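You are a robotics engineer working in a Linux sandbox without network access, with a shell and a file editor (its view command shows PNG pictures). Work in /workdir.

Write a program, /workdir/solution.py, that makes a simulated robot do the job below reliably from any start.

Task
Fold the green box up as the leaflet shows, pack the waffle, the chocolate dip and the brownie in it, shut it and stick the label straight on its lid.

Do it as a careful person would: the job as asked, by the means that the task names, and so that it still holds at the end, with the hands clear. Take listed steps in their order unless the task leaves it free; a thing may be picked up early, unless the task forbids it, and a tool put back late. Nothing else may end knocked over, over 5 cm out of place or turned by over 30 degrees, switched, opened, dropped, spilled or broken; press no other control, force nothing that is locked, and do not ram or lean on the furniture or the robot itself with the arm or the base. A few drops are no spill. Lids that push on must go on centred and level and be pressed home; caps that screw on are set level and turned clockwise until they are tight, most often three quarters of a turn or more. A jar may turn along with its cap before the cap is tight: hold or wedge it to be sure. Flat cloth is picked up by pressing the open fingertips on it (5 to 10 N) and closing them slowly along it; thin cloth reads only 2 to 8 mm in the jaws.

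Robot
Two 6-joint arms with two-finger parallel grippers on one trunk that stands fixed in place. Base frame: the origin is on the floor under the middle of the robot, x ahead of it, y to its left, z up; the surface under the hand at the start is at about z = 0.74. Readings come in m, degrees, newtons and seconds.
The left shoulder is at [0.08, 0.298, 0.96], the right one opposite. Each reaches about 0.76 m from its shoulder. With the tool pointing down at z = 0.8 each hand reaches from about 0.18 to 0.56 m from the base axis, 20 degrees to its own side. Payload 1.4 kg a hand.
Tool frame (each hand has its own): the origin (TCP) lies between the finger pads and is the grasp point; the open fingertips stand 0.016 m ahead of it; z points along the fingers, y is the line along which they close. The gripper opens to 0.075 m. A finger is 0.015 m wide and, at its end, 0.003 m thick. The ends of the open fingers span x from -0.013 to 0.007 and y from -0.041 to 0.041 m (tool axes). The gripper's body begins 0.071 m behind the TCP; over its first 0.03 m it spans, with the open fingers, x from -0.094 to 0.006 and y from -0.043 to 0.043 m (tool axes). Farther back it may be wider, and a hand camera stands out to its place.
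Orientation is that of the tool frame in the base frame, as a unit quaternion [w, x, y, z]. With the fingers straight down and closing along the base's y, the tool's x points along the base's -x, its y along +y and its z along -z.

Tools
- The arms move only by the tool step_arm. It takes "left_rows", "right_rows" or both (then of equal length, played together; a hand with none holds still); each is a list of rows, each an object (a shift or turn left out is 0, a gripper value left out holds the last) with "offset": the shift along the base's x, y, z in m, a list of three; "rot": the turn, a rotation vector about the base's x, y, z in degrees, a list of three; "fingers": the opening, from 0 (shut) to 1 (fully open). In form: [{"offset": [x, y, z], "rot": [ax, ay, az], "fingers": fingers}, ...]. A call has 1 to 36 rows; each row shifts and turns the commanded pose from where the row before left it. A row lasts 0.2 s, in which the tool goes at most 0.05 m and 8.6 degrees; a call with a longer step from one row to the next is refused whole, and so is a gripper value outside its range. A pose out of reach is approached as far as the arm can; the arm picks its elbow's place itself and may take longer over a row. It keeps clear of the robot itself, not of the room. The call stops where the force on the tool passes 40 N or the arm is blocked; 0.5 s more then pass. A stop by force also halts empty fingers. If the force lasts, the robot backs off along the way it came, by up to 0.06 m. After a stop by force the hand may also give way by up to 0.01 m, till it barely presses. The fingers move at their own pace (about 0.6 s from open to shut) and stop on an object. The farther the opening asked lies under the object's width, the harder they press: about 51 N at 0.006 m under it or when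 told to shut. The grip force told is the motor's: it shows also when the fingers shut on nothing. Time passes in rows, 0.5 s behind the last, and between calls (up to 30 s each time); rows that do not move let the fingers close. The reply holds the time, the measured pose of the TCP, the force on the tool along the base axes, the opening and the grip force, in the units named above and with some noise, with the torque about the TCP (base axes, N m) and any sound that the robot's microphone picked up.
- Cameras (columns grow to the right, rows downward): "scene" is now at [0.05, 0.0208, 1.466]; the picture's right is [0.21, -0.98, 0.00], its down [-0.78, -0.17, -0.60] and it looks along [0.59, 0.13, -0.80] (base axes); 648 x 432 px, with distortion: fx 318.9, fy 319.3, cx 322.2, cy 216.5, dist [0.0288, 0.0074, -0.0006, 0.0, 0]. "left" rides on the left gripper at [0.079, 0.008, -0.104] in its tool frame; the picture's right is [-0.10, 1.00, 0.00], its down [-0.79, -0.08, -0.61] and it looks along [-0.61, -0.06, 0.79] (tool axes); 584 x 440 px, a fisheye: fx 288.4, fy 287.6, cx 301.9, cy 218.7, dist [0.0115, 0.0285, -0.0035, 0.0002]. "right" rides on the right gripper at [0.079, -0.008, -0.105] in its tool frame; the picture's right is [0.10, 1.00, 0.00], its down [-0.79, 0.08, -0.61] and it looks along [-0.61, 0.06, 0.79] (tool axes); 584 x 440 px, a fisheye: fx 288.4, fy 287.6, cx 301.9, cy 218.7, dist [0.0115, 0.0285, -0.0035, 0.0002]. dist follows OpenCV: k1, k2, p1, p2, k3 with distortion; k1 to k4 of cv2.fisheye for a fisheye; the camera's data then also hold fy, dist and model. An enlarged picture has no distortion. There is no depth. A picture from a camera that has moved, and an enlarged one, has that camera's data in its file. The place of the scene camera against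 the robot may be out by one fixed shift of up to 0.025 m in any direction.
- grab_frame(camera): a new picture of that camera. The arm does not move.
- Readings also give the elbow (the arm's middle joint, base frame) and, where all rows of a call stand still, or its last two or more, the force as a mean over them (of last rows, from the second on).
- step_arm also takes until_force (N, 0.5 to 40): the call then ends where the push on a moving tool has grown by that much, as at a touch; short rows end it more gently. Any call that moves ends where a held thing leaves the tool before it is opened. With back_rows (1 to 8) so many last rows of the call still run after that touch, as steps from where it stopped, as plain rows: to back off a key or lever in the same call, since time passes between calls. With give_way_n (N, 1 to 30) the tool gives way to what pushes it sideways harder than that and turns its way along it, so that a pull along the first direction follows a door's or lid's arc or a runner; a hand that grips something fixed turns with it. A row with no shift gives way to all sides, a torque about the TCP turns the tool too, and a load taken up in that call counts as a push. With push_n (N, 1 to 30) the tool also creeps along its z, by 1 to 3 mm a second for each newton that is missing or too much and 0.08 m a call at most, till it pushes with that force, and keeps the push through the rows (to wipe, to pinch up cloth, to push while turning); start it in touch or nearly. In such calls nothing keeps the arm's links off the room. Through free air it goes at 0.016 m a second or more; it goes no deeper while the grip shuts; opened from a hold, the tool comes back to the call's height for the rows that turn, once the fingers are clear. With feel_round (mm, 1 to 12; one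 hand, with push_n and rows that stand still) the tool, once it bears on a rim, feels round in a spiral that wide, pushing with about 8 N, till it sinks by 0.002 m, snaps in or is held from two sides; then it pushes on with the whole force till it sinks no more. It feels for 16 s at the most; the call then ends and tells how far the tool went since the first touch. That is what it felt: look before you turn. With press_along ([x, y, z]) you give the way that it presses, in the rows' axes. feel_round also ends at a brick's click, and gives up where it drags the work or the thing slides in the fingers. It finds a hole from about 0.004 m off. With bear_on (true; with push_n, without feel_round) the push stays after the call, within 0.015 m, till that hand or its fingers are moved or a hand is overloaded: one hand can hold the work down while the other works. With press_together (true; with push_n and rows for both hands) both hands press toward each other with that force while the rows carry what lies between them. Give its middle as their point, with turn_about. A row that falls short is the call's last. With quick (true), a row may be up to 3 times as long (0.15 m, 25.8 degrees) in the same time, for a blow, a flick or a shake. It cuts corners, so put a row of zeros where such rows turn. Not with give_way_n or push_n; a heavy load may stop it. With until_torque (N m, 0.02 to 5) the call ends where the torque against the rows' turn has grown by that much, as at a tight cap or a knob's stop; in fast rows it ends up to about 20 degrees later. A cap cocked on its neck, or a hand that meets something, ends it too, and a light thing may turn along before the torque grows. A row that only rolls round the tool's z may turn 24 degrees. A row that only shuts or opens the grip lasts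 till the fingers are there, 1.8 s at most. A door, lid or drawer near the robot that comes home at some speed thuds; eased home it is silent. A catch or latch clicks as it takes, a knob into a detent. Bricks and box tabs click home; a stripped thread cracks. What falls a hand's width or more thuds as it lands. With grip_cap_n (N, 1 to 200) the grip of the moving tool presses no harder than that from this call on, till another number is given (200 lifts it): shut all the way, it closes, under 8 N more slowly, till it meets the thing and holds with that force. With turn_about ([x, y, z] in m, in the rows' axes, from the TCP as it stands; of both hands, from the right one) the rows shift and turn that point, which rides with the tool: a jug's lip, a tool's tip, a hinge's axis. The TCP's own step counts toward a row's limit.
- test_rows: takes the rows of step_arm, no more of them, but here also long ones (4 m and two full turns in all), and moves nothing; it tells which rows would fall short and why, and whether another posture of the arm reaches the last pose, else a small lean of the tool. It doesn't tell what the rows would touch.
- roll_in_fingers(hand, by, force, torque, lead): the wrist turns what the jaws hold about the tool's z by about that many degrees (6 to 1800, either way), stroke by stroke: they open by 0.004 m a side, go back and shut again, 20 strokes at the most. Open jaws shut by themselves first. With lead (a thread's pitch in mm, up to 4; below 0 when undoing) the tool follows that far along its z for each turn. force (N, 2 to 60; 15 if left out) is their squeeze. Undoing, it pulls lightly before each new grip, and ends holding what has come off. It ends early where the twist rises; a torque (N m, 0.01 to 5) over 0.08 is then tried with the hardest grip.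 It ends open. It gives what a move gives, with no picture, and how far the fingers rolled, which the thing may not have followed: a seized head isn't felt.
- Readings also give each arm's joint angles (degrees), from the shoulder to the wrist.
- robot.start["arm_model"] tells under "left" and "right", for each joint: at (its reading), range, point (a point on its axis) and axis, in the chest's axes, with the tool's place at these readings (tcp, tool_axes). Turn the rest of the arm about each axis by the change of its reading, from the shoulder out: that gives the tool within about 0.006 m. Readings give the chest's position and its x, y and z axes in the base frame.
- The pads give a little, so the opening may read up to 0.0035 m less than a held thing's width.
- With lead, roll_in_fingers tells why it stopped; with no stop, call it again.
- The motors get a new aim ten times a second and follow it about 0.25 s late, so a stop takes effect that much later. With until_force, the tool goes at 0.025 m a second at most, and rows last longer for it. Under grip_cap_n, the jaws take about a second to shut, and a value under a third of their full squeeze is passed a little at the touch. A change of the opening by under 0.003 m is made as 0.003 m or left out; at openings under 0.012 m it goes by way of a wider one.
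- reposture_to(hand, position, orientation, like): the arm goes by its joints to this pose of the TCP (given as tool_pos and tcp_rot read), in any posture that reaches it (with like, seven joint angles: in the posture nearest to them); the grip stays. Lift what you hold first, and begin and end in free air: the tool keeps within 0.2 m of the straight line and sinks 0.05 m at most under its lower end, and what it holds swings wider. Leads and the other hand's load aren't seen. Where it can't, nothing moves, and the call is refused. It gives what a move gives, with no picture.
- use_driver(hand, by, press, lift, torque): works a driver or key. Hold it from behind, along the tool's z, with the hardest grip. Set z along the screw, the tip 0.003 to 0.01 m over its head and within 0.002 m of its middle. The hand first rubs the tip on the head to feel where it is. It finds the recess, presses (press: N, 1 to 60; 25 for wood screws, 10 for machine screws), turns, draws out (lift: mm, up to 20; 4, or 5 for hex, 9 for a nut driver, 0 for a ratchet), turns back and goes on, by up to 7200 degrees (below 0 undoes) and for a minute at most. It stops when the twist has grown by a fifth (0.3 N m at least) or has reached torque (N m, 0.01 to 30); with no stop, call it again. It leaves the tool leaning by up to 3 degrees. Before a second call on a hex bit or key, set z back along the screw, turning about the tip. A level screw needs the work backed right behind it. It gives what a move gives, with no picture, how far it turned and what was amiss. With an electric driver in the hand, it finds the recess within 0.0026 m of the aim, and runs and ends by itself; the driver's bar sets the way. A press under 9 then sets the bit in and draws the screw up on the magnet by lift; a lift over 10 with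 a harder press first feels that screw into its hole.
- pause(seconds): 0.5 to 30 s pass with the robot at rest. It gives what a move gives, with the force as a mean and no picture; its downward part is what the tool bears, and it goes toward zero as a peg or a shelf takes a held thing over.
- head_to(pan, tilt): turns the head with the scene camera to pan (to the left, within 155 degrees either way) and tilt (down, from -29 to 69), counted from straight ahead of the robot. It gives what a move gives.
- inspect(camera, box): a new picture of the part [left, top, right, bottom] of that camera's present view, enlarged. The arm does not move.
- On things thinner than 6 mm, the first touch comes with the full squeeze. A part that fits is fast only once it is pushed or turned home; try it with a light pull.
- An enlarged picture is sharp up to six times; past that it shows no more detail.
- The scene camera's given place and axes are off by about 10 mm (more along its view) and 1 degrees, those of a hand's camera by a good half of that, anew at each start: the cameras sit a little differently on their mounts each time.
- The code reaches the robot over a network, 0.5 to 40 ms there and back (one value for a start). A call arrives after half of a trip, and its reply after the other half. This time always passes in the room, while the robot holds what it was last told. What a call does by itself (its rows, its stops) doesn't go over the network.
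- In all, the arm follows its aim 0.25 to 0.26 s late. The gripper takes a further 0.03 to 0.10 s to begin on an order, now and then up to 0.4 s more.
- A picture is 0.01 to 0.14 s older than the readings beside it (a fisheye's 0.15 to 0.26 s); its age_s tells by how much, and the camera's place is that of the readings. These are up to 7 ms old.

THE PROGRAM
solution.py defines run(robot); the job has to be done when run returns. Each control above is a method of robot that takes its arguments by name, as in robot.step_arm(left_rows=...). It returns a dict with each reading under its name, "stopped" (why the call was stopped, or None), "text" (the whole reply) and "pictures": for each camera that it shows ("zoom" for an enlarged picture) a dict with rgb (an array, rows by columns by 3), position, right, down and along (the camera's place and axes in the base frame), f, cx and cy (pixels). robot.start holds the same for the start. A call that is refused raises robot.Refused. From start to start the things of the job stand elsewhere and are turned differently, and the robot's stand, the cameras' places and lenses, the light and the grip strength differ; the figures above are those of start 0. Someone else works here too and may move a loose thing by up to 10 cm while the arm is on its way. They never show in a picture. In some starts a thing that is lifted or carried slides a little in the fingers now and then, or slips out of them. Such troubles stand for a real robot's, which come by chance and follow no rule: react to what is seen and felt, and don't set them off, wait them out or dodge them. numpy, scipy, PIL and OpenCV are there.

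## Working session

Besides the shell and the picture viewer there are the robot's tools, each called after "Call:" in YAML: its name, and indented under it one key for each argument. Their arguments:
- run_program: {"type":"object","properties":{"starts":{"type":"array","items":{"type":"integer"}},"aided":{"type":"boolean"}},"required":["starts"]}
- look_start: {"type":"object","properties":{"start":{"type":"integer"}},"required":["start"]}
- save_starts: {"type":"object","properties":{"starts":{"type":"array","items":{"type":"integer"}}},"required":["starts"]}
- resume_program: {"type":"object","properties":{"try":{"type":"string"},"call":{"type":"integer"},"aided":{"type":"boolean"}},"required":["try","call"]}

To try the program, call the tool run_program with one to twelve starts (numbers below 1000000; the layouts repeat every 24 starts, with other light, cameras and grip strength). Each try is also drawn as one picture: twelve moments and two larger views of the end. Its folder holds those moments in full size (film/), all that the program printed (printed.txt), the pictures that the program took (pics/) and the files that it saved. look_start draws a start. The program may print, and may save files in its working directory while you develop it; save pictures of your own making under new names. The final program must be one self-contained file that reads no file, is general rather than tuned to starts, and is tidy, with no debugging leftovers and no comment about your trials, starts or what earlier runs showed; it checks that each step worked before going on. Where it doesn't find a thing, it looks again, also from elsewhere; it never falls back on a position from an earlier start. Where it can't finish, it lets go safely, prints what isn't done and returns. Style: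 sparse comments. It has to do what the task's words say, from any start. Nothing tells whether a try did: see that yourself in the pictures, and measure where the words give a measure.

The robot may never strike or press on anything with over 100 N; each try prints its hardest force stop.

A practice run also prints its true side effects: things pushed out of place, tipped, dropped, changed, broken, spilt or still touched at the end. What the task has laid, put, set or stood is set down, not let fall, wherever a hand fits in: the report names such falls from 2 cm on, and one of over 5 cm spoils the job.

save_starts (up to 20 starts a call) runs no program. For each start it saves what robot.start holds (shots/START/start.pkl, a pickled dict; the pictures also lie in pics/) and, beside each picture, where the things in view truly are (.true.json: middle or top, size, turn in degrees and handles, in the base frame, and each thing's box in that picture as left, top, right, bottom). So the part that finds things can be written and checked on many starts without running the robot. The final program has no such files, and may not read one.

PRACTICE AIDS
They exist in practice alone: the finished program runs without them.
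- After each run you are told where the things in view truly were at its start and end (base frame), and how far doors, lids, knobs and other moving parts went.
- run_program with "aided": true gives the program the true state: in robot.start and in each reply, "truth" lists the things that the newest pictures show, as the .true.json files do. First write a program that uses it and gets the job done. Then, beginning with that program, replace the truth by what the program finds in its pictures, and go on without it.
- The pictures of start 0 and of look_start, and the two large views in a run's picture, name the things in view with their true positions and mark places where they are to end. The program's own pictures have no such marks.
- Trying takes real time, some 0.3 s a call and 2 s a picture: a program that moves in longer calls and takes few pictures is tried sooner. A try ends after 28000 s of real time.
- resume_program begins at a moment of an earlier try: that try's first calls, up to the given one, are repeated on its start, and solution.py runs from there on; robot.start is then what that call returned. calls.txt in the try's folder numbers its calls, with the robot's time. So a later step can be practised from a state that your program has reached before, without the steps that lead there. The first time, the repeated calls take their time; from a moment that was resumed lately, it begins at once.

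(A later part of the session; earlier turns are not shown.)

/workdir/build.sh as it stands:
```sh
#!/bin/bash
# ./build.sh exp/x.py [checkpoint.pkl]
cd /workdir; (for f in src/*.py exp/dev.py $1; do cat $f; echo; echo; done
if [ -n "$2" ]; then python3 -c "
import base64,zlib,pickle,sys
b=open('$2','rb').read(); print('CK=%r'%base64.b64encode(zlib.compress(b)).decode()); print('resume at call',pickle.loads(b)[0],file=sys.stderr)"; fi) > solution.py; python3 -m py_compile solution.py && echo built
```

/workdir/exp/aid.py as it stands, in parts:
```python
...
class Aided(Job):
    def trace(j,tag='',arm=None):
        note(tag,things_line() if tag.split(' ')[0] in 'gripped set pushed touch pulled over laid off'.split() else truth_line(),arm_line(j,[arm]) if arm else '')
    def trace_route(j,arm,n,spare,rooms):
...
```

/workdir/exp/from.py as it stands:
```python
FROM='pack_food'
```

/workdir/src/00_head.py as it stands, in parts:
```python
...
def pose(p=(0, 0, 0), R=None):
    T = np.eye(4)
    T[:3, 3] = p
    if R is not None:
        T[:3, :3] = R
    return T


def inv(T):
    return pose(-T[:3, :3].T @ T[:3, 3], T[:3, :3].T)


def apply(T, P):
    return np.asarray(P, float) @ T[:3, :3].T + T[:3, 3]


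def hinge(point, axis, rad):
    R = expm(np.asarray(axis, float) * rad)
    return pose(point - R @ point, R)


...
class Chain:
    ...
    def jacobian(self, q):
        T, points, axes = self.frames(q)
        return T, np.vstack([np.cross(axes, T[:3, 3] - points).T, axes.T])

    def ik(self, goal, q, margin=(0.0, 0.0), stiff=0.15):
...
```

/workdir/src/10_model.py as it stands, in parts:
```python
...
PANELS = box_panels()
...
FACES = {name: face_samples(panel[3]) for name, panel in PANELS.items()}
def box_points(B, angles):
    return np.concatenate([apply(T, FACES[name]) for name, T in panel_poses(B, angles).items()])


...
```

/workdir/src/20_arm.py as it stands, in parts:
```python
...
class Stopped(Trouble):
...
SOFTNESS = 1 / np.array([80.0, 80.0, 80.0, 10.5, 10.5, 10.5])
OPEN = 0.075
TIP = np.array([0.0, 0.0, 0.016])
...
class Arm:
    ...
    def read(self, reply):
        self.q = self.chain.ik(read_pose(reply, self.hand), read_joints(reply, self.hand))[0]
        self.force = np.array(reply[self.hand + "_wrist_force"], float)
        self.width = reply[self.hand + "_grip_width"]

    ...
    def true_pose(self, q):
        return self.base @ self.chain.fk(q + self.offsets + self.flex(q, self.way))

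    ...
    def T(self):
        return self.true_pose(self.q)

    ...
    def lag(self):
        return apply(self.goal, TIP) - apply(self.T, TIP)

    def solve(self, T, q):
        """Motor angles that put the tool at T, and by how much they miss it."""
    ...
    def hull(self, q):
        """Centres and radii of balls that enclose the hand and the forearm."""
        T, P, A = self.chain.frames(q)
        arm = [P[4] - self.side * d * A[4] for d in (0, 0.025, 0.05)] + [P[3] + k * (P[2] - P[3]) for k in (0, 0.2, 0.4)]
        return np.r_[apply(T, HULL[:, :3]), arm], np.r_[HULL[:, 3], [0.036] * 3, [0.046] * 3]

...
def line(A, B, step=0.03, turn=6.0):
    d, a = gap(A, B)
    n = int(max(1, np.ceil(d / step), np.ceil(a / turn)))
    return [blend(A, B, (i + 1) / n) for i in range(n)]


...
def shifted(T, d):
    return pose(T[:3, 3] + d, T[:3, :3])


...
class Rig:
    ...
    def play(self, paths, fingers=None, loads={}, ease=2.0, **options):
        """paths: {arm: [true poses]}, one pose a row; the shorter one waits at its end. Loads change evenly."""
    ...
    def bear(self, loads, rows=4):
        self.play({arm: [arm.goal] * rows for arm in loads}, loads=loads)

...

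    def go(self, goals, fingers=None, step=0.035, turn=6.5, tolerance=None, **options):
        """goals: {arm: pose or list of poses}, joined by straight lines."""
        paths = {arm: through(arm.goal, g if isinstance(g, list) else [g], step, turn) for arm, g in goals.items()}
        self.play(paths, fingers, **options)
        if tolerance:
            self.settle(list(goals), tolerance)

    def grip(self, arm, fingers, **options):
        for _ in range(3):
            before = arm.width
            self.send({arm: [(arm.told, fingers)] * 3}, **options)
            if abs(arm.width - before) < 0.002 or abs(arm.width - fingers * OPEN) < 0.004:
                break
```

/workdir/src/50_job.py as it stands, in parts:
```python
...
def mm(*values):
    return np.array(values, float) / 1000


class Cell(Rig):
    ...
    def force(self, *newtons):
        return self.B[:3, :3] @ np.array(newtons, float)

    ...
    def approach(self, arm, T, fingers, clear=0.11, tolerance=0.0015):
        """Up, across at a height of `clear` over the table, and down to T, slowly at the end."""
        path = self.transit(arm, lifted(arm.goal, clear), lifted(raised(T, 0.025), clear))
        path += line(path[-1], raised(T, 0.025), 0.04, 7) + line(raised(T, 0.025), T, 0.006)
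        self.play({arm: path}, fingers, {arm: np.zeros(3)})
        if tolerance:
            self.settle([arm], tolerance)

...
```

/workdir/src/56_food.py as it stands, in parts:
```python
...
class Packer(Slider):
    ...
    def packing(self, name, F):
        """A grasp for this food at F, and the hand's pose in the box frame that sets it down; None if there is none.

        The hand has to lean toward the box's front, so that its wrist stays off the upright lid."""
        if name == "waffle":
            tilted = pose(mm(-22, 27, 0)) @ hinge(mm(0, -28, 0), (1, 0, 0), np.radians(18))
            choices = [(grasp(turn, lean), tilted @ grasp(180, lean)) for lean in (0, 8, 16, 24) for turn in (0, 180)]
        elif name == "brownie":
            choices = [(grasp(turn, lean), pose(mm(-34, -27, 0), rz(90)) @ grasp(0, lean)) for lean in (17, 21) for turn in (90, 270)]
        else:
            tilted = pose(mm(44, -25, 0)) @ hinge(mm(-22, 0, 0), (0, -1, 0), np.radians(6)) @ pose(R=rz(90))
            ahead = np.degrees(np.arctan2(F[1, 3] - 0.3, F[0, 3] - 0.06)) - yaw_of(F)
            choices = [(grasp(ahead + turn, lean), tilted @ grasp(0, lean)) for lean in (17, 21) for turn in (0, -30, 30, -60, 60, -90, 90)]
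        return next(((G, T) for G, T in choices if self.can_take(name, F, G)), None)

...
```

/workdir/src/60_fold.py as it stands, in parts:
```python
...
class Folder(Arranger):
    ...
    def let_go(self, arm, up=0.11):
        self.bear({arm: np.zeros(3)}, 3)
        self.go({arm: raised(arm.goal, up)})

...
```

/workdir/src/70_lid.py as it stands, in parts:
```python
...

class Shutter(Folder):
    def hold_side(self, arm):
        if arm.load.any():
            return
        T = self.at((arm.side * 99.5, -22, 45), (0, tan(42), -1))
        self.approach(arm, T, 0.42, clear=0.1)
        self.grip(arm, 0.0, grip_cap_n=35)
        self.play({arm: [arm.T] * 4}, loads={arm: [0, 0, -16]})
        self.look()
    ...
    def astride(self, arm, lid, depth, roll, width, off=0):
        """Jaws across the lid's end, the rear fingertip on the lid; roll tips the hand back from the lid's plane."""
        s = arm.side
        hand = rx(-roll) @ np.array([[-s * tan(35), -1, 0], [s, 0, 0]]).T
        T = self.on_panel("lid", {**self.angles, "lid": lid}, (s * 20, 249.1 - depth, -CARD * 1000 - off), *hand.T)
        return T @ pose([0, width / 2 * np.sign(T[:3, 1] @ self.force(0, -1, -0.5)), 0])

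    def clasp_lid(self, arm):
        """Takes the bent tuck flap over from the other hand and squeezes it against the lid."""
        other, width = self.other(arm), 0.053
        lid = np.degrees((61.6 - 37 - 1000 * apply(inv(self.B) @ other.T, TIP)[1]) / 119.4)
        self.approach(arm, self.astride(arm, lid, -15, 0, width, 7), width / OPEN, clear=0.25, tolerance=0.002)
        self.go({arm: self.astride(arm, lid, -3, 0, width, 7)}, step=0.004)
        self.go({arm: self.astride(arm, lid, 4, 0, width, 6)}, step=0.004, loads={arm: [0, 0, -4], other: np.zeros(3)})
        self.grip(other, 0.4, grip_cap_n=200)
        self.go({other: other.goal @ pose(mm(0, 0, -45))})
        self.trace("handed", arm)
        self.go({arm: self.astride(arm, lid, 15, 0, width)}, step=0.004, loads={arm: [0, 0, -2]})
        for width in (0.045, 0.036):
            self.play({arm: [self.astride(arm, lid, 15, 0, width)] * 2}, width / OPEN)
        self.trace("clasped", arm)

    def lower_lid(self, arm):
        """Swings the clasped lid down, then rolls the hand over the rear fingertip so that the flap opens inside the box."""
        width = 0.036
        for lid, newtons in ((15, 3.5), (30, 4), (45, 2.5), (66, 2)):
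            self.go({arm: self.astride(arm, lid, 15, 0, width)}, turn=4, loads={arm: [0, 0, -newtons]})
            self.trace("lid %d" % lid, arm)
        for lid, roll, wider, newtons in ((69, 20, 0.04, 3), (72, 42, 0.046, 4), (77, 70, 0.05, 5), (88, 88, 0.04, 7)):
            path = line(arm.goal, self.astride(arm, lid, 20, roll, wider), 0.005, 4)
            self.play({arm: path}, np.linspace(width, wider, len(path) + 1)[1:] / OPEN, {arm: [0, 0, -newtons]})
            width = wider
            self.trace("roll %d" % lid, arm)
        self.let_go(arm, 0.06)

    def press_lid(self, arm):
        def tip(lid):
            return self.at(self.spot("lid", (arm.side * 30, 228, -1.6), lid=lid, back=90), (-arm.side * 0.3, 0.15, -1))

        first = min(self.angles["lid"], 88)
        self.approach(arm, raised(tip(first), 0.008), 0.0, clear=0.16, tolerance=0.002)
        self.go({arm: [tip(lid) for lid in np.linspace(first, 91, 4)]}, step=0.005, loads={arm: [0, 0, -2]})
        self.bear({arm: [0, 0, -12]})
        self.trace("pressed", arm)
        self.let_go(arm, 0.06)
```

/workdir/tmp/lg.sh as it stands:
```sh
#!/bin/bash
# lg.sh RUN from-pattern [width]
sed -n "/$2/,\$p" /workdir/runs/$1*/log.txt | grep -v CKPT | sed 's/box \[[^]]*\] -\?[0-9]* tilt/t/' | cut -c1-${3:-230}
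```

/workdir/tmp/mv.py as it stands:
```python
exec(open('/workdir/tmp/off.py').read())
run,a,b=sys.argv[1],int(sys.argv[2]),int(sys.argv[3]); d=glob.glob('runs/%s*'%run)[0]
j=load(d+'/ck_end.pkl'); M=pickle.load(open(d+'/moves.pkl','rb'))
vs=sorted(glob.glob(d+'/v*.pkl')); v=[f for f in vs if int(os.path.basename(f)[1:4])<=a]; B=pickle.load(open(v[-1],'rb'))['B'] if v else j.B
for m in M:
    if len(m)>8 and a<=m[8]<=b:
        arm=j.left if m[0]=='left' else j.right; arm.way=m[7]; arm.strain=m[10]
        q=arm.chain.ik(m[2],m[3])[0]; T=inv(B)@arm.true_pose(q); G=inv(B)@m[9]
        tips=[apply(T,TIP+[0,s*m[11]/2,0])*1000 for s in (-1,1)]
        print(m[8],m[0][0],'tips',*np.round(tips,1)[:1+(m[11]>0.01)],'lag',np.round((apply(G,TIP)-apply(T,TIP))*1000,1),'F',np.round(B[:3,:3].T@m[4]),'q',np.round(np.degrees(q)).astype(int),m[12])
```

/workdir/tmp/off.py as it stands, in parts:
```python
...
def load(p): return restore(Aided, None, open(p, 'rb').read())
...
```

```bash
cd /workdir && cat tmp/off.py | head -70; cat > tmp/t8.py <<'E'
exec(open('/workdir/tmp/off.py').read())
d='runs/075_start2'; j=load(d+'/ck_pack_food.pkl'); M=pickle.load(open(d+'/moves.pkl','rb'))
for m in M:
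    if m[8] in (378,379,383,384):
        arm=j.left; arm.way=m[7]; arm.strain=m[10]; q=arm.chain.ik(m[2],m[3])[0]; T=inv(j.B)@arm.true_pose(q); print(np.round(T[:3,:3].T,2).tolist(),T[:3,3]*1000)
        c,r=arm.hull(q); tree=cKDTree(box_points(j.B,j.angles)); dd,i=tree.query(c); OWN=[n for n in PANELS for _ in FACES[n]]
        o=np.argsort(dd-r)[:4]; print([(int(k),round((dd[k]-r[k])*1000),OWN[i[k]],np.round(apply(inv(j.B),c[k])*1000)) for k in o])
E
python3 tmp/t8.py
```

```text
# offline helpers: exec(open('tmp/off.py').read())
import glob, pickle, os, sys
os.chdir('/workdir/tmp')
for f in sorted(glob.glob('/workdir/src/*.py')) + ['/workdir/exp/dev.py', '/workdir/exp/aid.py']: exec(open(f).read())
os.chdir('/workdir')
def load(p): return restore(Aided, None, open(p, 'rb').read())
def boxpts(x0, x1, y0, y1, z0, z1, d=8):
    g = np.stack(np.meshgrid(*[np.linspace(a, b, max(2, int((b - a) / d) + 1)) for a, b in ((x0, x1), (y0, y1), (z0, z1))]), -1).reshape(-1, 3)
    return g[np.any((g == g.min(0)) | (g == g.max(0)), 1)]
def hand_parts(h):
    parts = {}
    for s, n in ((-1, 'f-'), (1, 'f+')):
        P = []
        for z in np.arange(16, -72, -3.0):
            b = 16 - z; x0 = -1 - b * 0.9; t = 3 + 0.25 * b
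            for x in np.linspace(x0, 7, int((7 - x0) / 4) + 2):
                P += [(x, s * h, z), (x, s * min(h + t, max(43, h + 3.5)), z)]
        parts[n] = np.array(P)
    parts['body'] = np.r_[boxpts(-94, 6, -43, 43, -101, -71), boxpts(-78, -8, -35, 35, -200, -101)]
    parts['cam'] = np.r_[boxpts(66, 94, -22, 22, -120, -92, 6), np.linspace([0, 0, -135], [75, 0, -112], 14)]
    return {k: v / 1000 for k, v in parts.items()}
def seg_dist(P, a, b):
    t = np.clip((P - a) @ (b - a) / max((b - a) @ (b - a), 1e-12), 0, 1); return np.linalg.norm(P - a - t[:, None] * (b - a), axis=1)
def panel_dist(P, T, outline):
    Q = apply(inv(T), P); z = np.abs(Q[:, 2] + CARD / 2)
    e = np.min([seg_dist(Q[:, :2], a[:2], b[:2]) for a, b in zip(outline, np.roll(outline, -1, 0))], 0)
    return np.hypot(z, np.where(inside(outline, Q), 0, e)) - CARD / 2
def clearance(T, h, B, angles, limit=12, skip=()):
    out = []; poses = panel_poses(B, angles)
    for n, P in hand_parts(h).items():
        P = apply(T, P); d = (P[:, 2].min() - TABLE) * 1000
        if d < limit: out.append('%s/table %.0f' % (n, d))
        for k, (_, _, _, o) in PANELS.items():
            if k in skip or apply(poses[k], o)[:, 2].max() < TABLE + 0.004: continue
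            d = panel_dist(P, poses[k], o).min() * 1000
            if d < limit: out.append('%s/%s %.0f' % (n, k, d))
    return ', '.join(out)
def reach(arm, T, q=None):
    q, miss = arm.solve(T, arm.aim if q is None else q)
    m = np.degrees(np.minimum(q - arm.chain.low, arm.chain.high - q))
    return q, ('OK ' if miss < 0.001 else 'MISS%.0f ' % (miss * 1000)) + 'j%d:%.0f' % (m[3:].argmin() + 4, m[3:].min())
def draw(B, angles, hands, size=300, scale=0.75, centre=(0, 20, 90)):
    ims = []
    for ax in (np.array([[1, 0, 0], [0, 0, -1]]), np.array([[0, 1, 0], [0, 0, -1]]), np.array([[1, 0, 0], [0, -1, 0]])):
        im = np.full((size, int(size * 1.4), 3), 255, np.uint8)
        px = lambda P: np.round((apply(inv(B), P) * 1000 - centre) @ ax.T * scale + [size * 0.7, size / 2]).astype(np.int32)
        for k, T in panel_poses(B, angles).items(): cv2.polylines(im, [px(apply(T, PANELS[k][3]))], True, (0, 140, 0))
        for c, (T, h) in zip(((200, 0, 0), (0, 0, 200)), hands):
            for n, P in hand_parts(h).items(): cv2.polylines(im, [cv2.convexHull(px(apply(T, P)))], True, c)
        ims.append(im)
    return np.hstack(ims)
HP=np.array([(0,0,0),(3,38,12),(3,-38,12),(-45,0,-86),(-85,35,-86),(-85,-35,-86),(0,35,-86),(0,-35,-86),(79,0,-104),(-44,0,-140),(40,0,-120)])/1000
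GRP=np.array([0,1,1,2,3,3,4,4,5,6,7,8,9,10])
def spheres(arm,q):
    T,P,A=arm.chain.frames(q); return np.r_[apply(T,HP),P[[3,4]],[(P[3]*3+P[2])/4]]
def body_gap(arm,q):
    S=spheres(arm,q)*1000; r=np.array([-58,-54,1,-31,-33,-39,-35,-53,-25,-19,-5])[GRP]
    f=lambda dx,dz: np.where((dx>0)|(dz>0),np.hypot(np.maximum(dx,0),np.maximum(dz,0)),np.maximum(dx,dz))
    return (np.minimum(f(S[:,0]-224,S[:,2]-911),f(np.hypot(S[:,0]-65,np.abs(S[:,1])-300)-118,S[:,2]-1064))-r).min()
def arms_gap(L,ql,R,qr):
    r=np.array([17,5,15,16,8,14,31,10,34,46,51])[GRP]
    return (np.linalg.norm(spheres(L,ql)[:,None]-spheres(R,qr)[None],axis=-1)*1000-r[:,None]-r[None]).min()
def reach(arm, T, q=None):
    q, miss = arm.solve(T, arm.aim if q is None else q)
    m = np.degrees(np.minimum(q - arm.chain.low, arm.chain.high - q)); b = body_gap(arm, q)
    return q, ('OK ' if miss < 0.001 else 'MISS%.0f ' % (miss * 1000)) + 'j%d:%.0f' % (m[1:].argmin() + 2, m[1:].min()) + (' BODY%.0f' % b if b < 40 else '')
def overhang(T,h,P,normal):
    "how far the finger (z<65) sticks out along `normal` (box frame) beyond its tip"
    Q=apply(inv(P)@T,np.r_[hand_parts(h)['f-'],hand_parts(h)['f+']])*1000; d=Q@normal
    return d[(Q[:,2]>45)&(Q[:,2]<63)].max()-d[Q[:,2]<Q[:,2].min()+6].max()
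[[1.0, 0.04, 0.0], [0.04, -0.95, -0.3], [-0.01, 0.3, -0.95]] [-12.7   7.9  48.2]
[(10, 8, 'back', array([-14.,  42.,  57.])), (11, 14, 'lid', array([-21.,  33.,  83.])), (16, 19, 'front', array([-28., -33.,  90.])), (12, 21, 'lid', array([-27.,  24., 110.]))]
[[1.0, 0.04, 0.01], [0.04, -0.95, -0.3], [-0.01, 0.3, -0.95]] [-13.    9.9  37.3]
[(10, 4, 'back', array([-14.,  46.,  45.])), (11, 11, 'lid', array([-21.,  36.,  72.])), (14, 14, 'floor', array([-14., -11.,  25.])), (16, 16, 'front', array([-27., -29.,  79.]))]
[[1.0, 0.02, -0.03], [0.01, -0.95, -0.31], [-0.04, 0.31, -0.95]] [-20.6  13.1  33. ]
[(10, 2, 'back', array([-20.,  49.,  41.])), (11, 7, 'back', array([-27.,  40.,  68.])), (14, 9, 'floor', array([-22.,  -8.,  21.])), (12, 13, 'lid', array([-31.,  31.,  95.]))]
[[1.0, 0.01, -0.03], [-0.0, -0.95, -0.33], [-0.03, 0.32, -0.95]] [-19.7  22.3  35.5]
[(10, -7, 'back', array([-18.,  58.,  44.])), (11, -1, 'lid', array([-25.,  49.,  71.])), (12, 5, 'lid', array([-30.,  39.,  97.])), (13, 8, 'lid', array([-62.,  38., 105.]))]
```

```bash
cd /workdir && python3 - <<'E'
def sub(p,a,b):
    s=open(p).read(); assert s.count(a)==1,(p,a,s.count(a)); open(p,'w').write(s.replace(a,b))
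sub('src/56_food.py','pose(mm(-22, 27, 0))','pose(mm(20, 27, 0))')
sub('src/56_food.py','mm(-34, -27, 0)','mm(34, -27, 0)')
sub('src/56_food.py','pose(mm(44, -25, 0)) @ hinge(mm(-22, 0, 0), (0, -1, 0), np.radians(6))','pose(mm(-46, -25, 0)) @ hinge(mm(22, 0, 0), (0, 1, 0), np.radians(7))')
p='src/70_lid.py'; s=open(p).read()
a=s.index('    def clasp_lid'); b=s.index('    def press_lid')
s=s[:a]+'''    def clasp_lid(self, arm):
        """Takes the bent tuck flap over from the other hand and squeezes it toward the lid.

        The push is aimed at the lid's hinge, so that only the flap gives way."""
        other, width, push, newtons = self.other(arm), 0.053, self.force(0, 0.37, -0.93), 4
        lid = np.degrees((61.6 - 37 - 1000 * apply(inv(self.B) @ other.T, TIP)[1]) / 119.4)
        self.approach(arm, self.astride(arm, lid, -15, 0, width, 7), width / OPEN, clear=0.25, tolerance=0.002)
        self.go({arm: self.astride(arm, lid, -2, 0, width, 7)}, step=0.004)
        self.bear({arm: newtons * push, other: np.zeros(3)}, 3)
        self.grip(other, 0.4, grip_cap_n=200)
        self.go({other: [shifted(other.goal, self.force(other.side * u, -v, 0)) for u, v in ((0.03, 0.012), (0.08, 0.015))]})
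        self.trace("handed", arm)
        for _ in range(7):
            self.go({arm: self.astride(arm, lid, 20, 0, width, 7)}, step=0.004, loads={arm: newtons * push})
            self.trace("pushed down %.1f" % newtons, arm)
            if arm.lag[2] > -0.004:
                break
            newtons = min(newtons - 200 * arm.lag[2], 16)
        else:
            raise Stopped("the tuck flap doesn't bend")
        for width, off, share in ((0.046, 3, 0.8), (0.04, 0, 0.6), (CLASP, 0, 0.4)):
            self.play({arm: [self.astride(arm, lid, 22, 0, width, off)] * 3}, width / OPEN, {arm: [0, 0, -share * newtons]})
            self.trace("clasped", arm)

    def lower_lid(self, arm):
        """Swings the clasped lid down, then rolls the hand over the rear fingertip so that the flap opens inside the box."""
        width = CLASP
        for lid, newtons in ((15, 3.5), (30, 3.5), (45, 2), (64, 1)):
            self.go({arm: self.astride(arm, lid, 22, 0, width)}, turn=4, loads={arm: [0, 0, -newtons]})
            self.trace("lid %d" % lid, arm)
        for lid, roll, wider, newtons in ((69, 20, 0.04, 3), (72, 42, 0.046, 4), (77, 70, 0.05, 5), (88, 88, 0.04, 7)):
            path = line(arm.goal, self.astride(arm, lid, 22, roll, wider), 0.005, 4)
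            self.play({arm: path}, np.linspace(width, wider, len(path) + 1)[1:] / OPEN, {arm: [0, 0, -newtons]})
            width = wider
            self.trace("roll %d" % lid, arm)
        self.let_go(arm, 0.06)

'''+s[b:]
s=s.replace('class Shutter(Folder):','CLASP = 0.034\n\n\nclass Shutter(Folder):')
open(p,'w').write(s)
E
sed -i "s/if tag.split(' ')\[0\] in 'gripped set pushed touch pulled over laid off'.split()/if tag.split(' ')[0] in 'gripped set touch pulled over laid off'.split() or tag=='pushed'/" exp/aid.py
cat tmp/t6.py | head -30; echo "FROM='shut_lid'" > exp/from.py; ./build.sh "exp/aid.py exp/from.py" runs/075_start2/ck_fold_wings.pkl
```

```text
exec(open('/workdir/tmp/dry.py').read())
j=fresh(.422,.05); fold(j); L,R=j.arms; j.angles.update(ERECT); X=('x',)
j.do('release',R); j.do('release',L); j.do('park',check=X)
j.do('hold_side',L); j.do('turn_box',L,pose([.43,.1,TABLE+CARD],rz(-181))); j.do('release',L); j.do('park',[L],check=X)
j.do('hold_side',L,); j.do('turn_box',L,pose([.425,.02,TABLE+CARD],rz(-90))); j.do('release',L); lid(j)
built
resume at call 520
```

Call:
resume_program:
  try: "075_start2"
  call: 520
  aided: true

```text
start 2: the program ran to its end; ended at 966 s after 56 calls; force stops 0; side effects: none; picture: runs/076_start2/film.png
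truly, at the start (base frame, m): green box middle [0.404, -0.057, 0.741], turned -89.0 degrees; waffle middle [0.737, 0.215, 0.749], turned 39.0 degrees; green box inside top [0.408, -0.057, 0.743], turned -89.0 degrees; chocolate dip middle [0.379, 0.241, 0.748], turned -14.0 degrees; brownie middle [0.619, 0.247, 0.748], turned 58.0 degrees; label middle [0.387, -0.423, 0.815], turned -121.0 degrees; green box right front ear middle [0.312, -0.186, 0.741], turned to -0.0 degrees (shut 90.0, open 0.0); green box right outer wall middle [0.406, -0.194, 0.741], turned to 0.0 degrees (shut 90.0, open 0.0); green box right wall top middle [0.407, -0.232, 0.741], turned to 0.0 degrees (shut 90.0, open 0.0); green box right inner wall middle [0.407, -0.268, 0.741], turned to 0.0 degrees (shut 90.0, open 0.0); green box front wall middle [0.309, -0.058, 0.741], turned to 0.0 degrees (shut 90.0, open 0.0); green box right back ear middle [0.5, -0.183, 0.741], turned to 0.0 degrees (shut 90.0, open 0.0); green box back wall middle [0.5, -0.055, 0.741], turned to -0.0 degrees (shut 90.0, open 0.0); green box right lid wing middle [0.596, -0.171, 0.741], turned to 0.0 degrees (shut 90.0, open 0.0); green box left front ear middle [0.308, 0.069, 0.741], turned to -0.0 degrees (shut 90.0, open 0.0); label feeder middle [0.42, -0.442, 0.777], turned -121.0 degrees
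truly, at the end (base frame, m): green box middle [0.437, 0.06, 0.741], turned -72.0 degrees; waffle middle [0.448, 0.097, 0.752], turned 103.0 degrees; green box inside top [0.441, 0.061, 0.743], turned -72.0 degrees; chocolate dip middle [0.425, 0.007, 0.751], turned -10.0 degrees; brownie middle [0.388, 0.094, 0.751], turned 108.0 degrees; label middle [0.387, -0.423, 0.815], turned -121.0 degrees; label feeder middle [0.42, -0.442, 0.777], turned -121.0 degrees; green box left lid wing middle [0.433, 0.158, 0.866], turned to 84.3 degrees (shut 90.0, open 0.0); green box left wall top middle [0.406, 0.155, 0.81], turned to 87.6 degrees (shut 90.0, open 0.0); green box left outer wall middle [0.405, 0.159, 0.776], turned to 89.6 degrees (shut 90.0, open 0.0); green box left inner wall middle [0.407, 0.152, 0.776], turned to 91.8 degrees (shut 90.0, open 0.0)
truly, parts that move: green box right front ear turns from 90 (shut) to 0 (open) degrees: -0 at the start, -0 to 89.6 on the way, 89.6 at the end; green box right outer wall turns from 90 (shut) to 0 (open) degrees: 0 at the start, 0 to 90.1 on the way, 89.7 at the end; green box right wall top turns from 90 (shut) to 0 (open) degrees: 0 at the start, 0 to 80.3 on the way, 80.3 at the end; green box right inner wall turns from 90 (shut) to 0 (open) degrees: 0 at the start, 0 to 100.2 on the way, 99 at the end; green box front wall turns from 90 (shut) to 0 (open) degrees: 0 at the start, 0 to 90.2 on the way, 89.5 at the end; green box right back ear turns from 90 (shut) to 0 (open) degrees: 0 at the start, 0 to 89.7 on the way, 89.6 at the end; green box back wall turns from 90 (shut) to 0 (open) degrees: -0 at the start, -0 to 91.1 on the way, 91.1 at the end; green box right lid wing turns from 90 (shut) to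 0 (open) degrees: 0 at the start, -0.3 to 161.9 on the way, 85.3 at the end
```

```bash
cd /workdir; tmp/lg.sh 076 "== shut_lid" 260 | grep -v "^\[[0-9]*\] route" | head -60; python3 tmp/mv.py 076 531 560 | cut -c1-200
```

```text
[520] == shut_lid
[525] pinched t 0 | F=90 B=90 wL=84 beR=90 oR=90 tR=80 iR=100 wR=87 l tip [-49.3  63.3 228.2] err [0.7 0.1 3.8] F [-2. -3.  0.] w2
[527] swung t 0 | F=90 tuck=86 tL=88 wL=84 beR=90 oR=90 tR=80 iR=100 wR=87 l tip [-50.3  23.6 192.3] err [-0.3 -2.1 -0.6] F [-0. -1.  6.] w2
[539] handed t 1 | B=88 tuck=94 oL=90 tL=88 iL=92 wL=84 beR=90 tR=80 wR=87 r tip [ 22.3  41.7 188.2] err [ 2.3 -1.  -1.1] F [ 2. -3.  3.] w53
[540] pushed down 4.0 t 10 | B=88 tuck=110 oL=90 tL=88 iL=92 wL=84 tR=80 iR=99 wR=87 r tip [ 19.8  68.  180.4] err [-0.2 25.1 13.1] F [-0.  3.  9.] w53
[541] pushed down 6.6 t 12 | B=88 tuck=113 oL=90 tL=88 iL=92 wL=84 tR=80 iR=99 wR=87 r tip [ 20.3  73.1 178.6] err [ 0.3 30.2 11.3] F [-1.  1.  8.] w53
[542] pushed down 8.9 t 13 | B=88 tuck=115 oL=90 tL=88 iL=92 wL=84 tR=80 iR=99 wR=87 r tip [ 22.   77.9 177.1] err [ 2.  35.   9.7] F [1. 1. 9.] w53
[543] pushed down 10.8 t 16 | B=88 tuck=119 oL=90 tL=88 iL=92 wL=84 tR=80 iR=99 wR=87 r tip [ 22.6  84.8 173.8] err [ 2.6 41.9  6.5] F [ 0. -1.  8.] w53
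[544] pushed down 12.1 t 17 | B=88 tuck=122 oL=90 tL=88 iL=92 wL=84 tR=80 iR=99 wR=87 r tip [ 23.1  90.2 171.1] err [ 3.1 47.3  3.8] F [ 1. -1.  8.] w53
[545] clasped t 12 | B=88 tuck=114 oL=90 tL=88 iL=92 wL=84 tR=80 iR=99 wR=87 r tip [ 21.9  72.6 177.5] err [ 1.9 30.2 12.2] F [ 1.  3. 10.] w46
[546] clasped t 9 | B=88 lid=-1 tuck=110 oL=90 tL=88 iL=92 wL=84 beR=90 tR=80 wR=87 r tip [ 21.5  66.9 181.4] err [ 1.5 24.5 16. ] F [2. 0. 8.] w40
[547] clasped t 5 | B=88 lid=-2 tuck=105 oL=90 tL=88 iL=92 wL=84 beR=90 tR=80 wR=87 r tip [ 20.1  59.4 184.3] err [ 0.1 13.9 19. ] F [ 1. -2.  4.] w34
[549] lid 15 t 0 | B=89 lid=1 tuck=110 tL=88 wL=84 beR=90 oR=90 tR=80 iR=99 wR=87 r tip [ 21.6  32.9 179.3] err [ 1.6 10.9 21. ] F [2. 2. 8.] w35
[550] lid 30 t 0 | F=90 B=90 lid=7 tuck=120 wL=84 beR=90 oR=90 tR=80 iR=99 wR=87 r tip [ 22.   18.2 171.2] err [ 2.  18.2 26.2] F [1. 0. 8.] w35
[551] lid 45 t 0 | F=90 B=90 tuck=93 wL=84 beR=90 oR=90 tR=80 iR=99 wR=87 r tip [ 25.  -24.5 112.8] err [  5.   -6.7 -13.5] F [ 1. -0.  1.] w34
[552] lid 64 t 0 | F=90 B=90 tuck=70 tL=88 beR=90 oR=90 tR=80 iR=99 wR=87 r tip [ 28.1 -36.2  82.2] err [  8.1  -3.8 -15. ] F [0. 0. 2.] w34
[553] roll 69 t 0 | F=90 B=90 tuck=70 tL=88 beR=90 oR=90 tR=80 iR=99 wR=87 r tip [ 21.5 -43.9  83.6] err [ 1.5 -2.4 -6.2] F [0. 0. 0.] w40
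[554] roll 72 t 0 | F=90 B=90 tuck=70 tL=88 beR=90 oR=90 tR=80 iR=99 wR=87 r tip [ 24.9 -54.8  78.7] err [ 4.9 -4.6 -9.9] F [-1.  1.  0.] w46
[555] roll 77 t 0 | F=90 B=90 tuck=70 tL=88 beR=90 oR=90 tR=80 iR=99 wR=87 r tip [ 32.9 -62.6  71.4] err [ 12.9  -5.2 -17.5] F [ 2. -2.  1.] w49
[556] roll 88 t 0 | F=90 B=90 lid=-1 tL=88 iL=92 beR=90 oR=90 tR=80 iR=99 wR=87 r tip [ 38.6 -71.8  48.1] err [ 18.6 -16.4 -25.4] F [ 2. -3.  0.] w39
[560] look lid [402.  11.] -95 F=90? B=90? lid=-3? tuck=50? feL=90? beL=90? oL=90 tL=88 iL=92? wL=84 feR=90? beR=90? oR=90? tR=80 iR=99? wR=87
[566] pressed t 0 | F=90 B=91 lid=7 tuck=80 feR=90 beR=90 oR=90 tR=80 iR=99 wR=85 r tip [ 61.  -59.5  33.6] err [ 31.  -22.8 -34.4] F [ 1. -0.  1.] w0
[570] look lid [437.  61.] -72 F=90? B=91? lid=7? tuck=70? feL=90 beL=90? oL=90 tL=88 iL=92 wL=84 feR=90? beR=90? oR=90? tR=80? iR=99? wR=85?
[570] trying a place is out of the right arm's reach
[575] look lid [437.  61.] -72 F=90? B=91? lid=7? tuck=70? feL=90? beL=90? oL=90 tL=88 iL=92 wL=84 feR=90? beR=90? oR=90? tR=80? iR=99? wR=85?
[575] TROUBLE the box's lid panel stays at 7 degrees ['                     ~~~~~~~~~~~~~~~^^', '    self.until(self.press_lid, R, "lid", 88, tries=2, hold=id)', '  File "solution.py", line 1720, in until']
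[576] end t 0 | oL=90 tL=88 iL=92 wL=84 
531 r tips [ 76.2  37.3 194.9] [ 58.8 -12.7 195.4] lag [-1.4  4.1  7.1] F [-0.  5.  2.] q [ 30  43  53  66  62 -54] 
532 r tips [ 72.6  43.2 198.8] [ 55.9  -6.9 198.1] lag [ 1.9 -1.8  3.8] F [-1.  1. -2.] q [ 30  43  53  64  61 -55] 
533 r tips [ 73.3  45.4 207.9] [ 56.7  -4.7 206.3] lag [ 1.2 -4.  -4.8] F [-1.  2. -1.] q [ 30  42  53  64  61 -55] 
534 r tips [ 74.   40.8 205.8] [ 57.6  -9.3 205.1] lag [ 0.3  0.6 -3.2] F [ 1. -0.  1.] q [ 30  42  53  66  61 -55] 
535 r tips [ 74.6  37.9 200.6] [ 58.  -12.2 200.5] lag [-0.2  3.5  1.8] F [-0. -1.  0.] q [ 30  42  54  65  61 -55] 
536 r tips [ 75.1  37.4 194.7] [ 58.5 -12.9 194.4] lag [-0.6  4.2 -5.2] F [0. 5. 4.] q [ 30  41  57  62  61 -55] 
537 l tips [ -6.1  21.8 189.7] lag [0.5 0.7 2.1] F [-1.  0.  0.] q [ 25  25 154 -86  63 -89] 
537 r tips [ 76.3  39.  195.2] [ 59.5 -11.3 194.6] lag [-1.7  2.6 -5.6] F [-1. -1.  7.] q [ 29  41  57  62  61 -55] 
538 l tips [ -6.   21.2 177.9] [ -5.   24.1 207.9] lag [-0.1 -0.1  0. ] F [-0. -1. -2.] q [ 25  25 154 -86  63 -89] tuck=94
539 l tips [-90.3  35.9 172. ] [-88.9  39.9 201.9] lag [ 3.4 -4.4  6. ] F [ 2.  1. -2.] q [  8  20 162 -87  48 -90] 
540 r tips [ 82.4  65.5 183.4] [ 65.6  15.7 177.4] lag [ -7.7 -23.9 -13.1] F [1. 3. 9.] q [ 29  42  61  53  63 -56] tuck=110
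541 r tips [ 84.5  70.1 182.1] [ 67.6  20.5 175. ] lag [ -9.8 -28.6 -11.3] F [-0.  1.  8.] q [ 29  42  61  52  64 -56] tuck=113
542 r tips [ 87.7  74.  181.1] [ 70.7  24.5 173.1] lag [-12.9 -32.5  -9.7] F [1. 1. 9.] q [ 29  42  62  50  64 -56] tuck=115
543 r tips [ 90.5  80.3 178.4] [ 73.4  31.1 169.1] lag [-15.7 -39.   -6.5] F [-0. -1.  8.] q [ 29  42  62  49  65 -57] tuck=119
544 r tips [ 92.6  85.2 176.2] [ 75.6  36.1 166. ] lag [-17.8 -43.9  -3.8] F [ 0. -1.  8.] q [ 29  43  62  48  66 -57] tuck=122
545 r tips [ 84.8  65.9 180.7] [ 70.   22.6 174.3] lag [-11.3 -28.  -12.2] F [ 2.  2. 10.] q [ 29  41  63  51  63 -56] tuck=114
546 r tips [ 81.8  58.  183.7] [ 68.7  20.1 179. ] lag [ -9.1 -22.8 -16. ] F [ 2. -0.  8.] q [ 29  41  62  53  63 -55] tuck=110 lid=-1
547 r tips [ 77.1  48.6 185.7] [ 66.   16.  182.9] lag [ -4.5 -13.2 -19. ] F [ 1. -2.  4.] q [ 29  41  61  55  62 -55] tuck=105
548 l tips [-438.3  -50.9  226.9] [-468.4  -53.8  227.1] lag [ 3.  -4.9  5. ] F [ 2. -2. -1.] q [-40   5  99  75  90 -19] tuck=104
549 r tips [ 70.   22.3 184.7] [ 59.2  -8.9 174. ] lag [ -4.9  -9.8 -21. ] F [2. 1. 8.] q [ 34  25  91  30  71 -54] tuck=110 lid=1
550 r tips [ 65.5   6.1 181. ] [ 55.3 -20.7 161.4] lag [ -7.6 -16.6 -26.2] F [ 1. -0.  8.] q [ 39  15 114   3  82 -56] tuck=120 lid=7
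551 r tips [ 53.4 -36.6 124.5] [ 46.2 -60.9 101.2] lag [-2.6  8.  13.5] F [ 1. -0.  1.] q [ 46  17 132 -21  92 -58] tuck=93 lid=-0 B=90
552 r tips [ 51.  -52.8  97.3] [ 46.9 -68.9  67.2] lag [-6.4  6.2 15. ] F [0. 0. 2.] q [ 53  33 145 -62 105 -68] tuck=70
553 r tips [ 44.3 -53.3  98.6] [ 36.3 -79.   68.6] lag [-0.7  2.7  6.2] F [0. 0. 0.] q [ 50  23 140 -40  97 -58] 
554 r tips [ 46.2 -58.3  89.7] [ 34.  -96.7  67.7] lag [-3.2  5.9  9.9] F [-0.  1.  0.] q [ 46  19 130 -11  85 -50] 
555 r tips [ 53.  -64.4  73.9] [  37.3 -110.6   69. ] lag [-10.6   9.   17.5] F [ 1. -3.  1.] q [ 39  25 112  18  70 -47] 
556 r tips [ 54.2 -79.5  46.9] [  41.4 -116.5   49.3] lag [-12.5  21.4  25.4] F [ 1. -4.  0.] q [ 37  32 106  26  65 -47] lid=-1
557 r tips [ 41.7 -59.1  69.2] [ 29.3 -96.5  69.6] lag [-0.3  1.2  4.1] F [-0.  0. -1.] q [ 37  30 104  24  64 -47] lid=-2
558 r tips [ 39.4 -55.8 136.4] [ 27.1 -93.2 136. ] lag [ 2.  -2.1 -2.7] F [ 0. -1. -2.] q [ 37  24  98  34  63 -47] lid=-3
559 r tips [ 455.4 -368.6  228.3] [ 426.6 -341.7  228.3] lag [0.4 0.9 3.8] F [-2. -1. -2.] q [-41   6  98  78  91 -16] 
```

View /workdir/runs/076_start2/film.png

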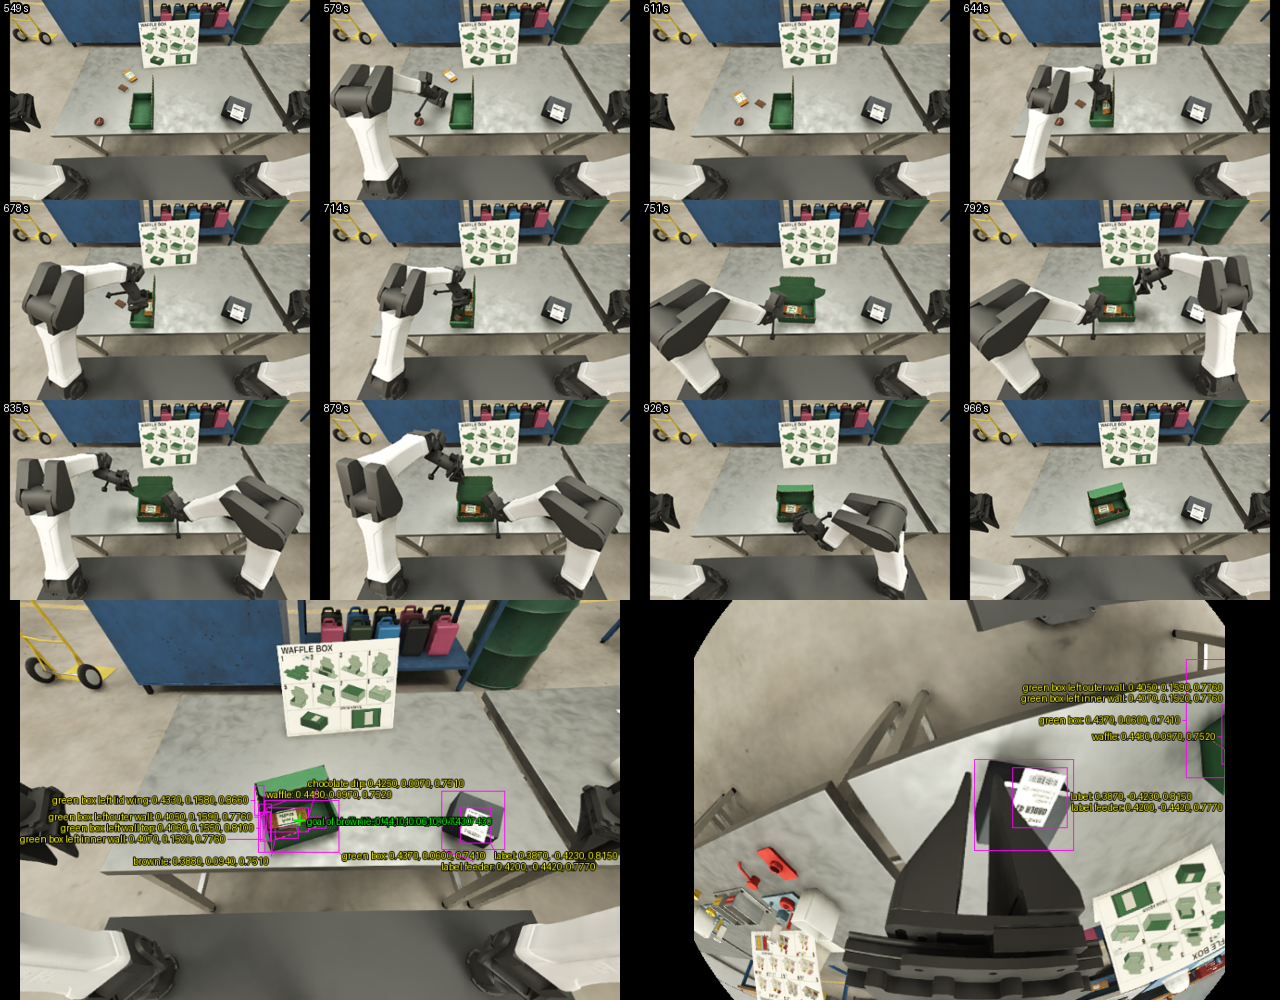

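```bash
cd /workdir
python3 - <<'E'
def sub(p,a,b):
    s=open(p).read(); assert s.count(a)==1,(p,a,s.count(a)); open(p,'w').write(s.replace(a,b))
sub('src/20_arm.py','''    def go(self, goals,''','''    def insist(self, arm, tolerance, newtons, tries=6):
        """Pushes harder, up to this force, till the fingertips are at their goal; False if they don't get there."""
        for _ in range(tries):
            if np.linalg.norm(arm.lag) < tolerance:
                break
            J = arm.chain.jacobian(arm.q)[1][:3]
            load = arm.load + 0.6 * np.linalg.solve(J * SOFTNESS @ J.T, arm.lag)
            self.bear({arm: load * min(1.0, newtons / np.linalg.norm(load))}, 2)
        return np.linalg.norm(arm.lag) < tolerance

    def go(self, goals,''')
p='src/70_lid.py'; s=open(p).read()
a=s.index('    def clasp_lid'); b=s.index('        for lid, roll, wider')
s=s[:a]+'''    def clasp_lid(self, arm):
        """Takes the bent tuck flap over from the other hand, pushes it down and squeezes it toward the lid."""
        other, width = self.other(arm), 0.053
        lid = np.degrees((61.6 - 37 - 1000 * apply(inv(self.B) @ other.T, TIP)[1]) / 119.4)
        self.approach(arm, self.astride(arm, lid, -15, 0, width, 7), width / OPEN, clear=0.25, tolerance=0.002)
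        self.go({arm: self.astride(arm, lid, -2, 0, width, 7)}, step=0.004)
        self.bear({arm: [0, 0, -4], other: np.zeros(3)}, 3)
        self.grip(other, 0.4, grip_cap_n=200)
        self.go({other: [shifted(other.goal, self.force(other.side * u, -v, 0)) for u, v in ((0.03, 0.012), (0.08, 0.015))]})
        self.trace("handed", arm)
        for depth, width, off in ((9, width, 7), (20, width, 7), (22, 0.044, 2), (24, CLASP, 0)):
            path = line(arm.goal, self.astride(arm, lid, depth, 0, width, off), 0.004)
            self.play({arm: path + path[-1:]}, width / OPEN)
            self.trace("before", arm)
            self.insist(arm, 0.005, 16)
            self.trace("clasped %s" % np.round(self.B[:3, :3].T @ arm.load, 1), arm)
        if arm.lag[2] < -0.009:
            raise Stopped("the jaws have not got over the tuck flap")

    def lower_lid(self, arm):
        """Swings the clasped lid down, then rolls the hand over the rear fingertip so that the flap opens inside the box."""
        width = CLASP
        for lid, newtons in ((15, 6), (30, 4.5), (45, 2.5), (64, 1)):
            self.go({arm: self.astride(arm, lid, 24, 0, width)}, turn=4, loads={arm: [0, 0, -newtons]})
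            self.trace("lid %d" % lid, arm)
'''+s[b:]
open(p,'w').write(s)
E
cat > exp/l1.py <<'E'
FROM='shut_lid'
E
./build.sh "exp/aid.py exp/l1.py" runs/075_start2/ck_fold_wings.pkl
```

```text
built
resume at call 520
```

Call:
resume_program:
  try: "075_start2"
  call: 520
  aided: true

```text
start 2: the program ran to its end; ended at 969 s after 56 calls; force stops 0; side effects: none; picture: runs/077_start2/film.png
truly, at the start (base frame, m): green box middle [0.404, -0.057, 0.741], turned -89.0 degrees; waffle middle [0.737, 0.215, 0.749], turned 39.0 degrees; green box inside top [0.408, -0.057, 0.743], turned -89.0 degrees; chocolate dip middle [0.379, 0.241, 0.748], turned -14.0 degrees; brownie middle [0.619, 0.247, 0.748], turned 58.0 degrees; label middle [0.387, -0.423, 0.815], turned -121.0 degrees; green box right front ear middle [0.312, -0.186, 0.741], turned to -0.0 degrees (shut 90.0, open 0.0); green box right outer wall middle [0.406, -0.194, 0.741], turned to 0.0 degrees (shut 90.0, open 0.0); green box right wall top middle [0.407, -0.232, 0.741], turned to 0.0 degrees (shut 90.0, open 0.0); green box right inner wall middle [0.407, -0.268, 0.741], turned to 0.0 degrees (shut 90.0, open 0.0); green box front wall middle [0.309, -0.058, 0.741], turned to 0.0 degrees (shut 90.0, open 0.0); green box right back ear middle [0.5, -0.183, 0.741], turned to 0.0 degrees (shut 90.0, open 0.0); green box back wall middle [0.5, -0.055, 0.741], turned to -0.0 degrees (shut 90.0, open 0.0); green box right lid wing middle [0.596, -0.171, 0.741], turned to 0.0 degrees (shut 90.0, open 0.0); green box left front ear middle [0.308, 0.069, 0.741], turned to -0.0 degrees (shut 90.0, open 0.0); label feeder middle [0.42, -0.442, 0.777], turned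 -121.0 degrees
truly, at the end (base frame, m): green box middle [0.426, 0.027, 0.741], turned -92.0 degrees; waffle middle [0.443, 0.059, 0.751], turned 83.0 degrees; green box inside top [0.43, 0.027, 0.743], turned -92.0 degrees; chocolate dip middle [0.392, -0.017, 0.751], turned -31.0 degrees; brownie middle [0.39, 0.077, 0.751], turned 88.0 degrees; label middle [0.387, -0.423, 0.815], turned -121.0 degrees; label feeder middle [0.42, -0.442, 0.777], turned -121.0 degrees; green box left wall top middle [0.429, 0.128, 0.81], turned to 87.6 degrees (shut 90.0, open 0.0); green box left lid wing middle [0.425, 0.12, 0.794], turned to 88.9 degrees (shut 90.0, open 0.0); green box left outer wall middle [0.429, 0.131, 0.776], turned to 89.6 degrees (shut 90.0, open 0.0); green box left inner wall middle [0.429, 0.124, 0.776], turned to 91.8 degrees (shut 90.0, open 0.0)
truly, parts that move: green box right front ear turns from 90 (shut) to 0 (open) degrees: -0 at the start, -0 to 89.7 on the way, 89.6 at the end; green box right outer wall turns from 90 (shut) to 0 (open) degrees: 0 at the start, 0 to 90.1 on the way, 89.7 at the end; green box right wall top turns from 90 (shut) to 0 (open) degrees: 0 at the start, 0 to 80.3 on the way, 80.2 at the end; green box right inner wall turns from 90 (shut) to 0 (open) degrees: 0 at the start, 0 to 100.1 on the way, 99.1 at the end; green box front wall turns from 90 (shut) to 0 (open) degrees: 0 at the start, 0 to 89.9 on the way, 89.4 at the end; green box right back ear turns from 90 (shut) to 0 (open) degrees: 0 at the start, 0 to 89.7 on the way, 89.6 at the end; green box back wall turns from 90 (shut) to 0 (open) degrees: -0 at the start, -0 to 91.1 on the way, 90.8 at the end; green box right lid wing turns from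 90 (shut) to 0 (open) degrees: 0 at the start, 0 to 89 on the way, 88.9 at the end
```

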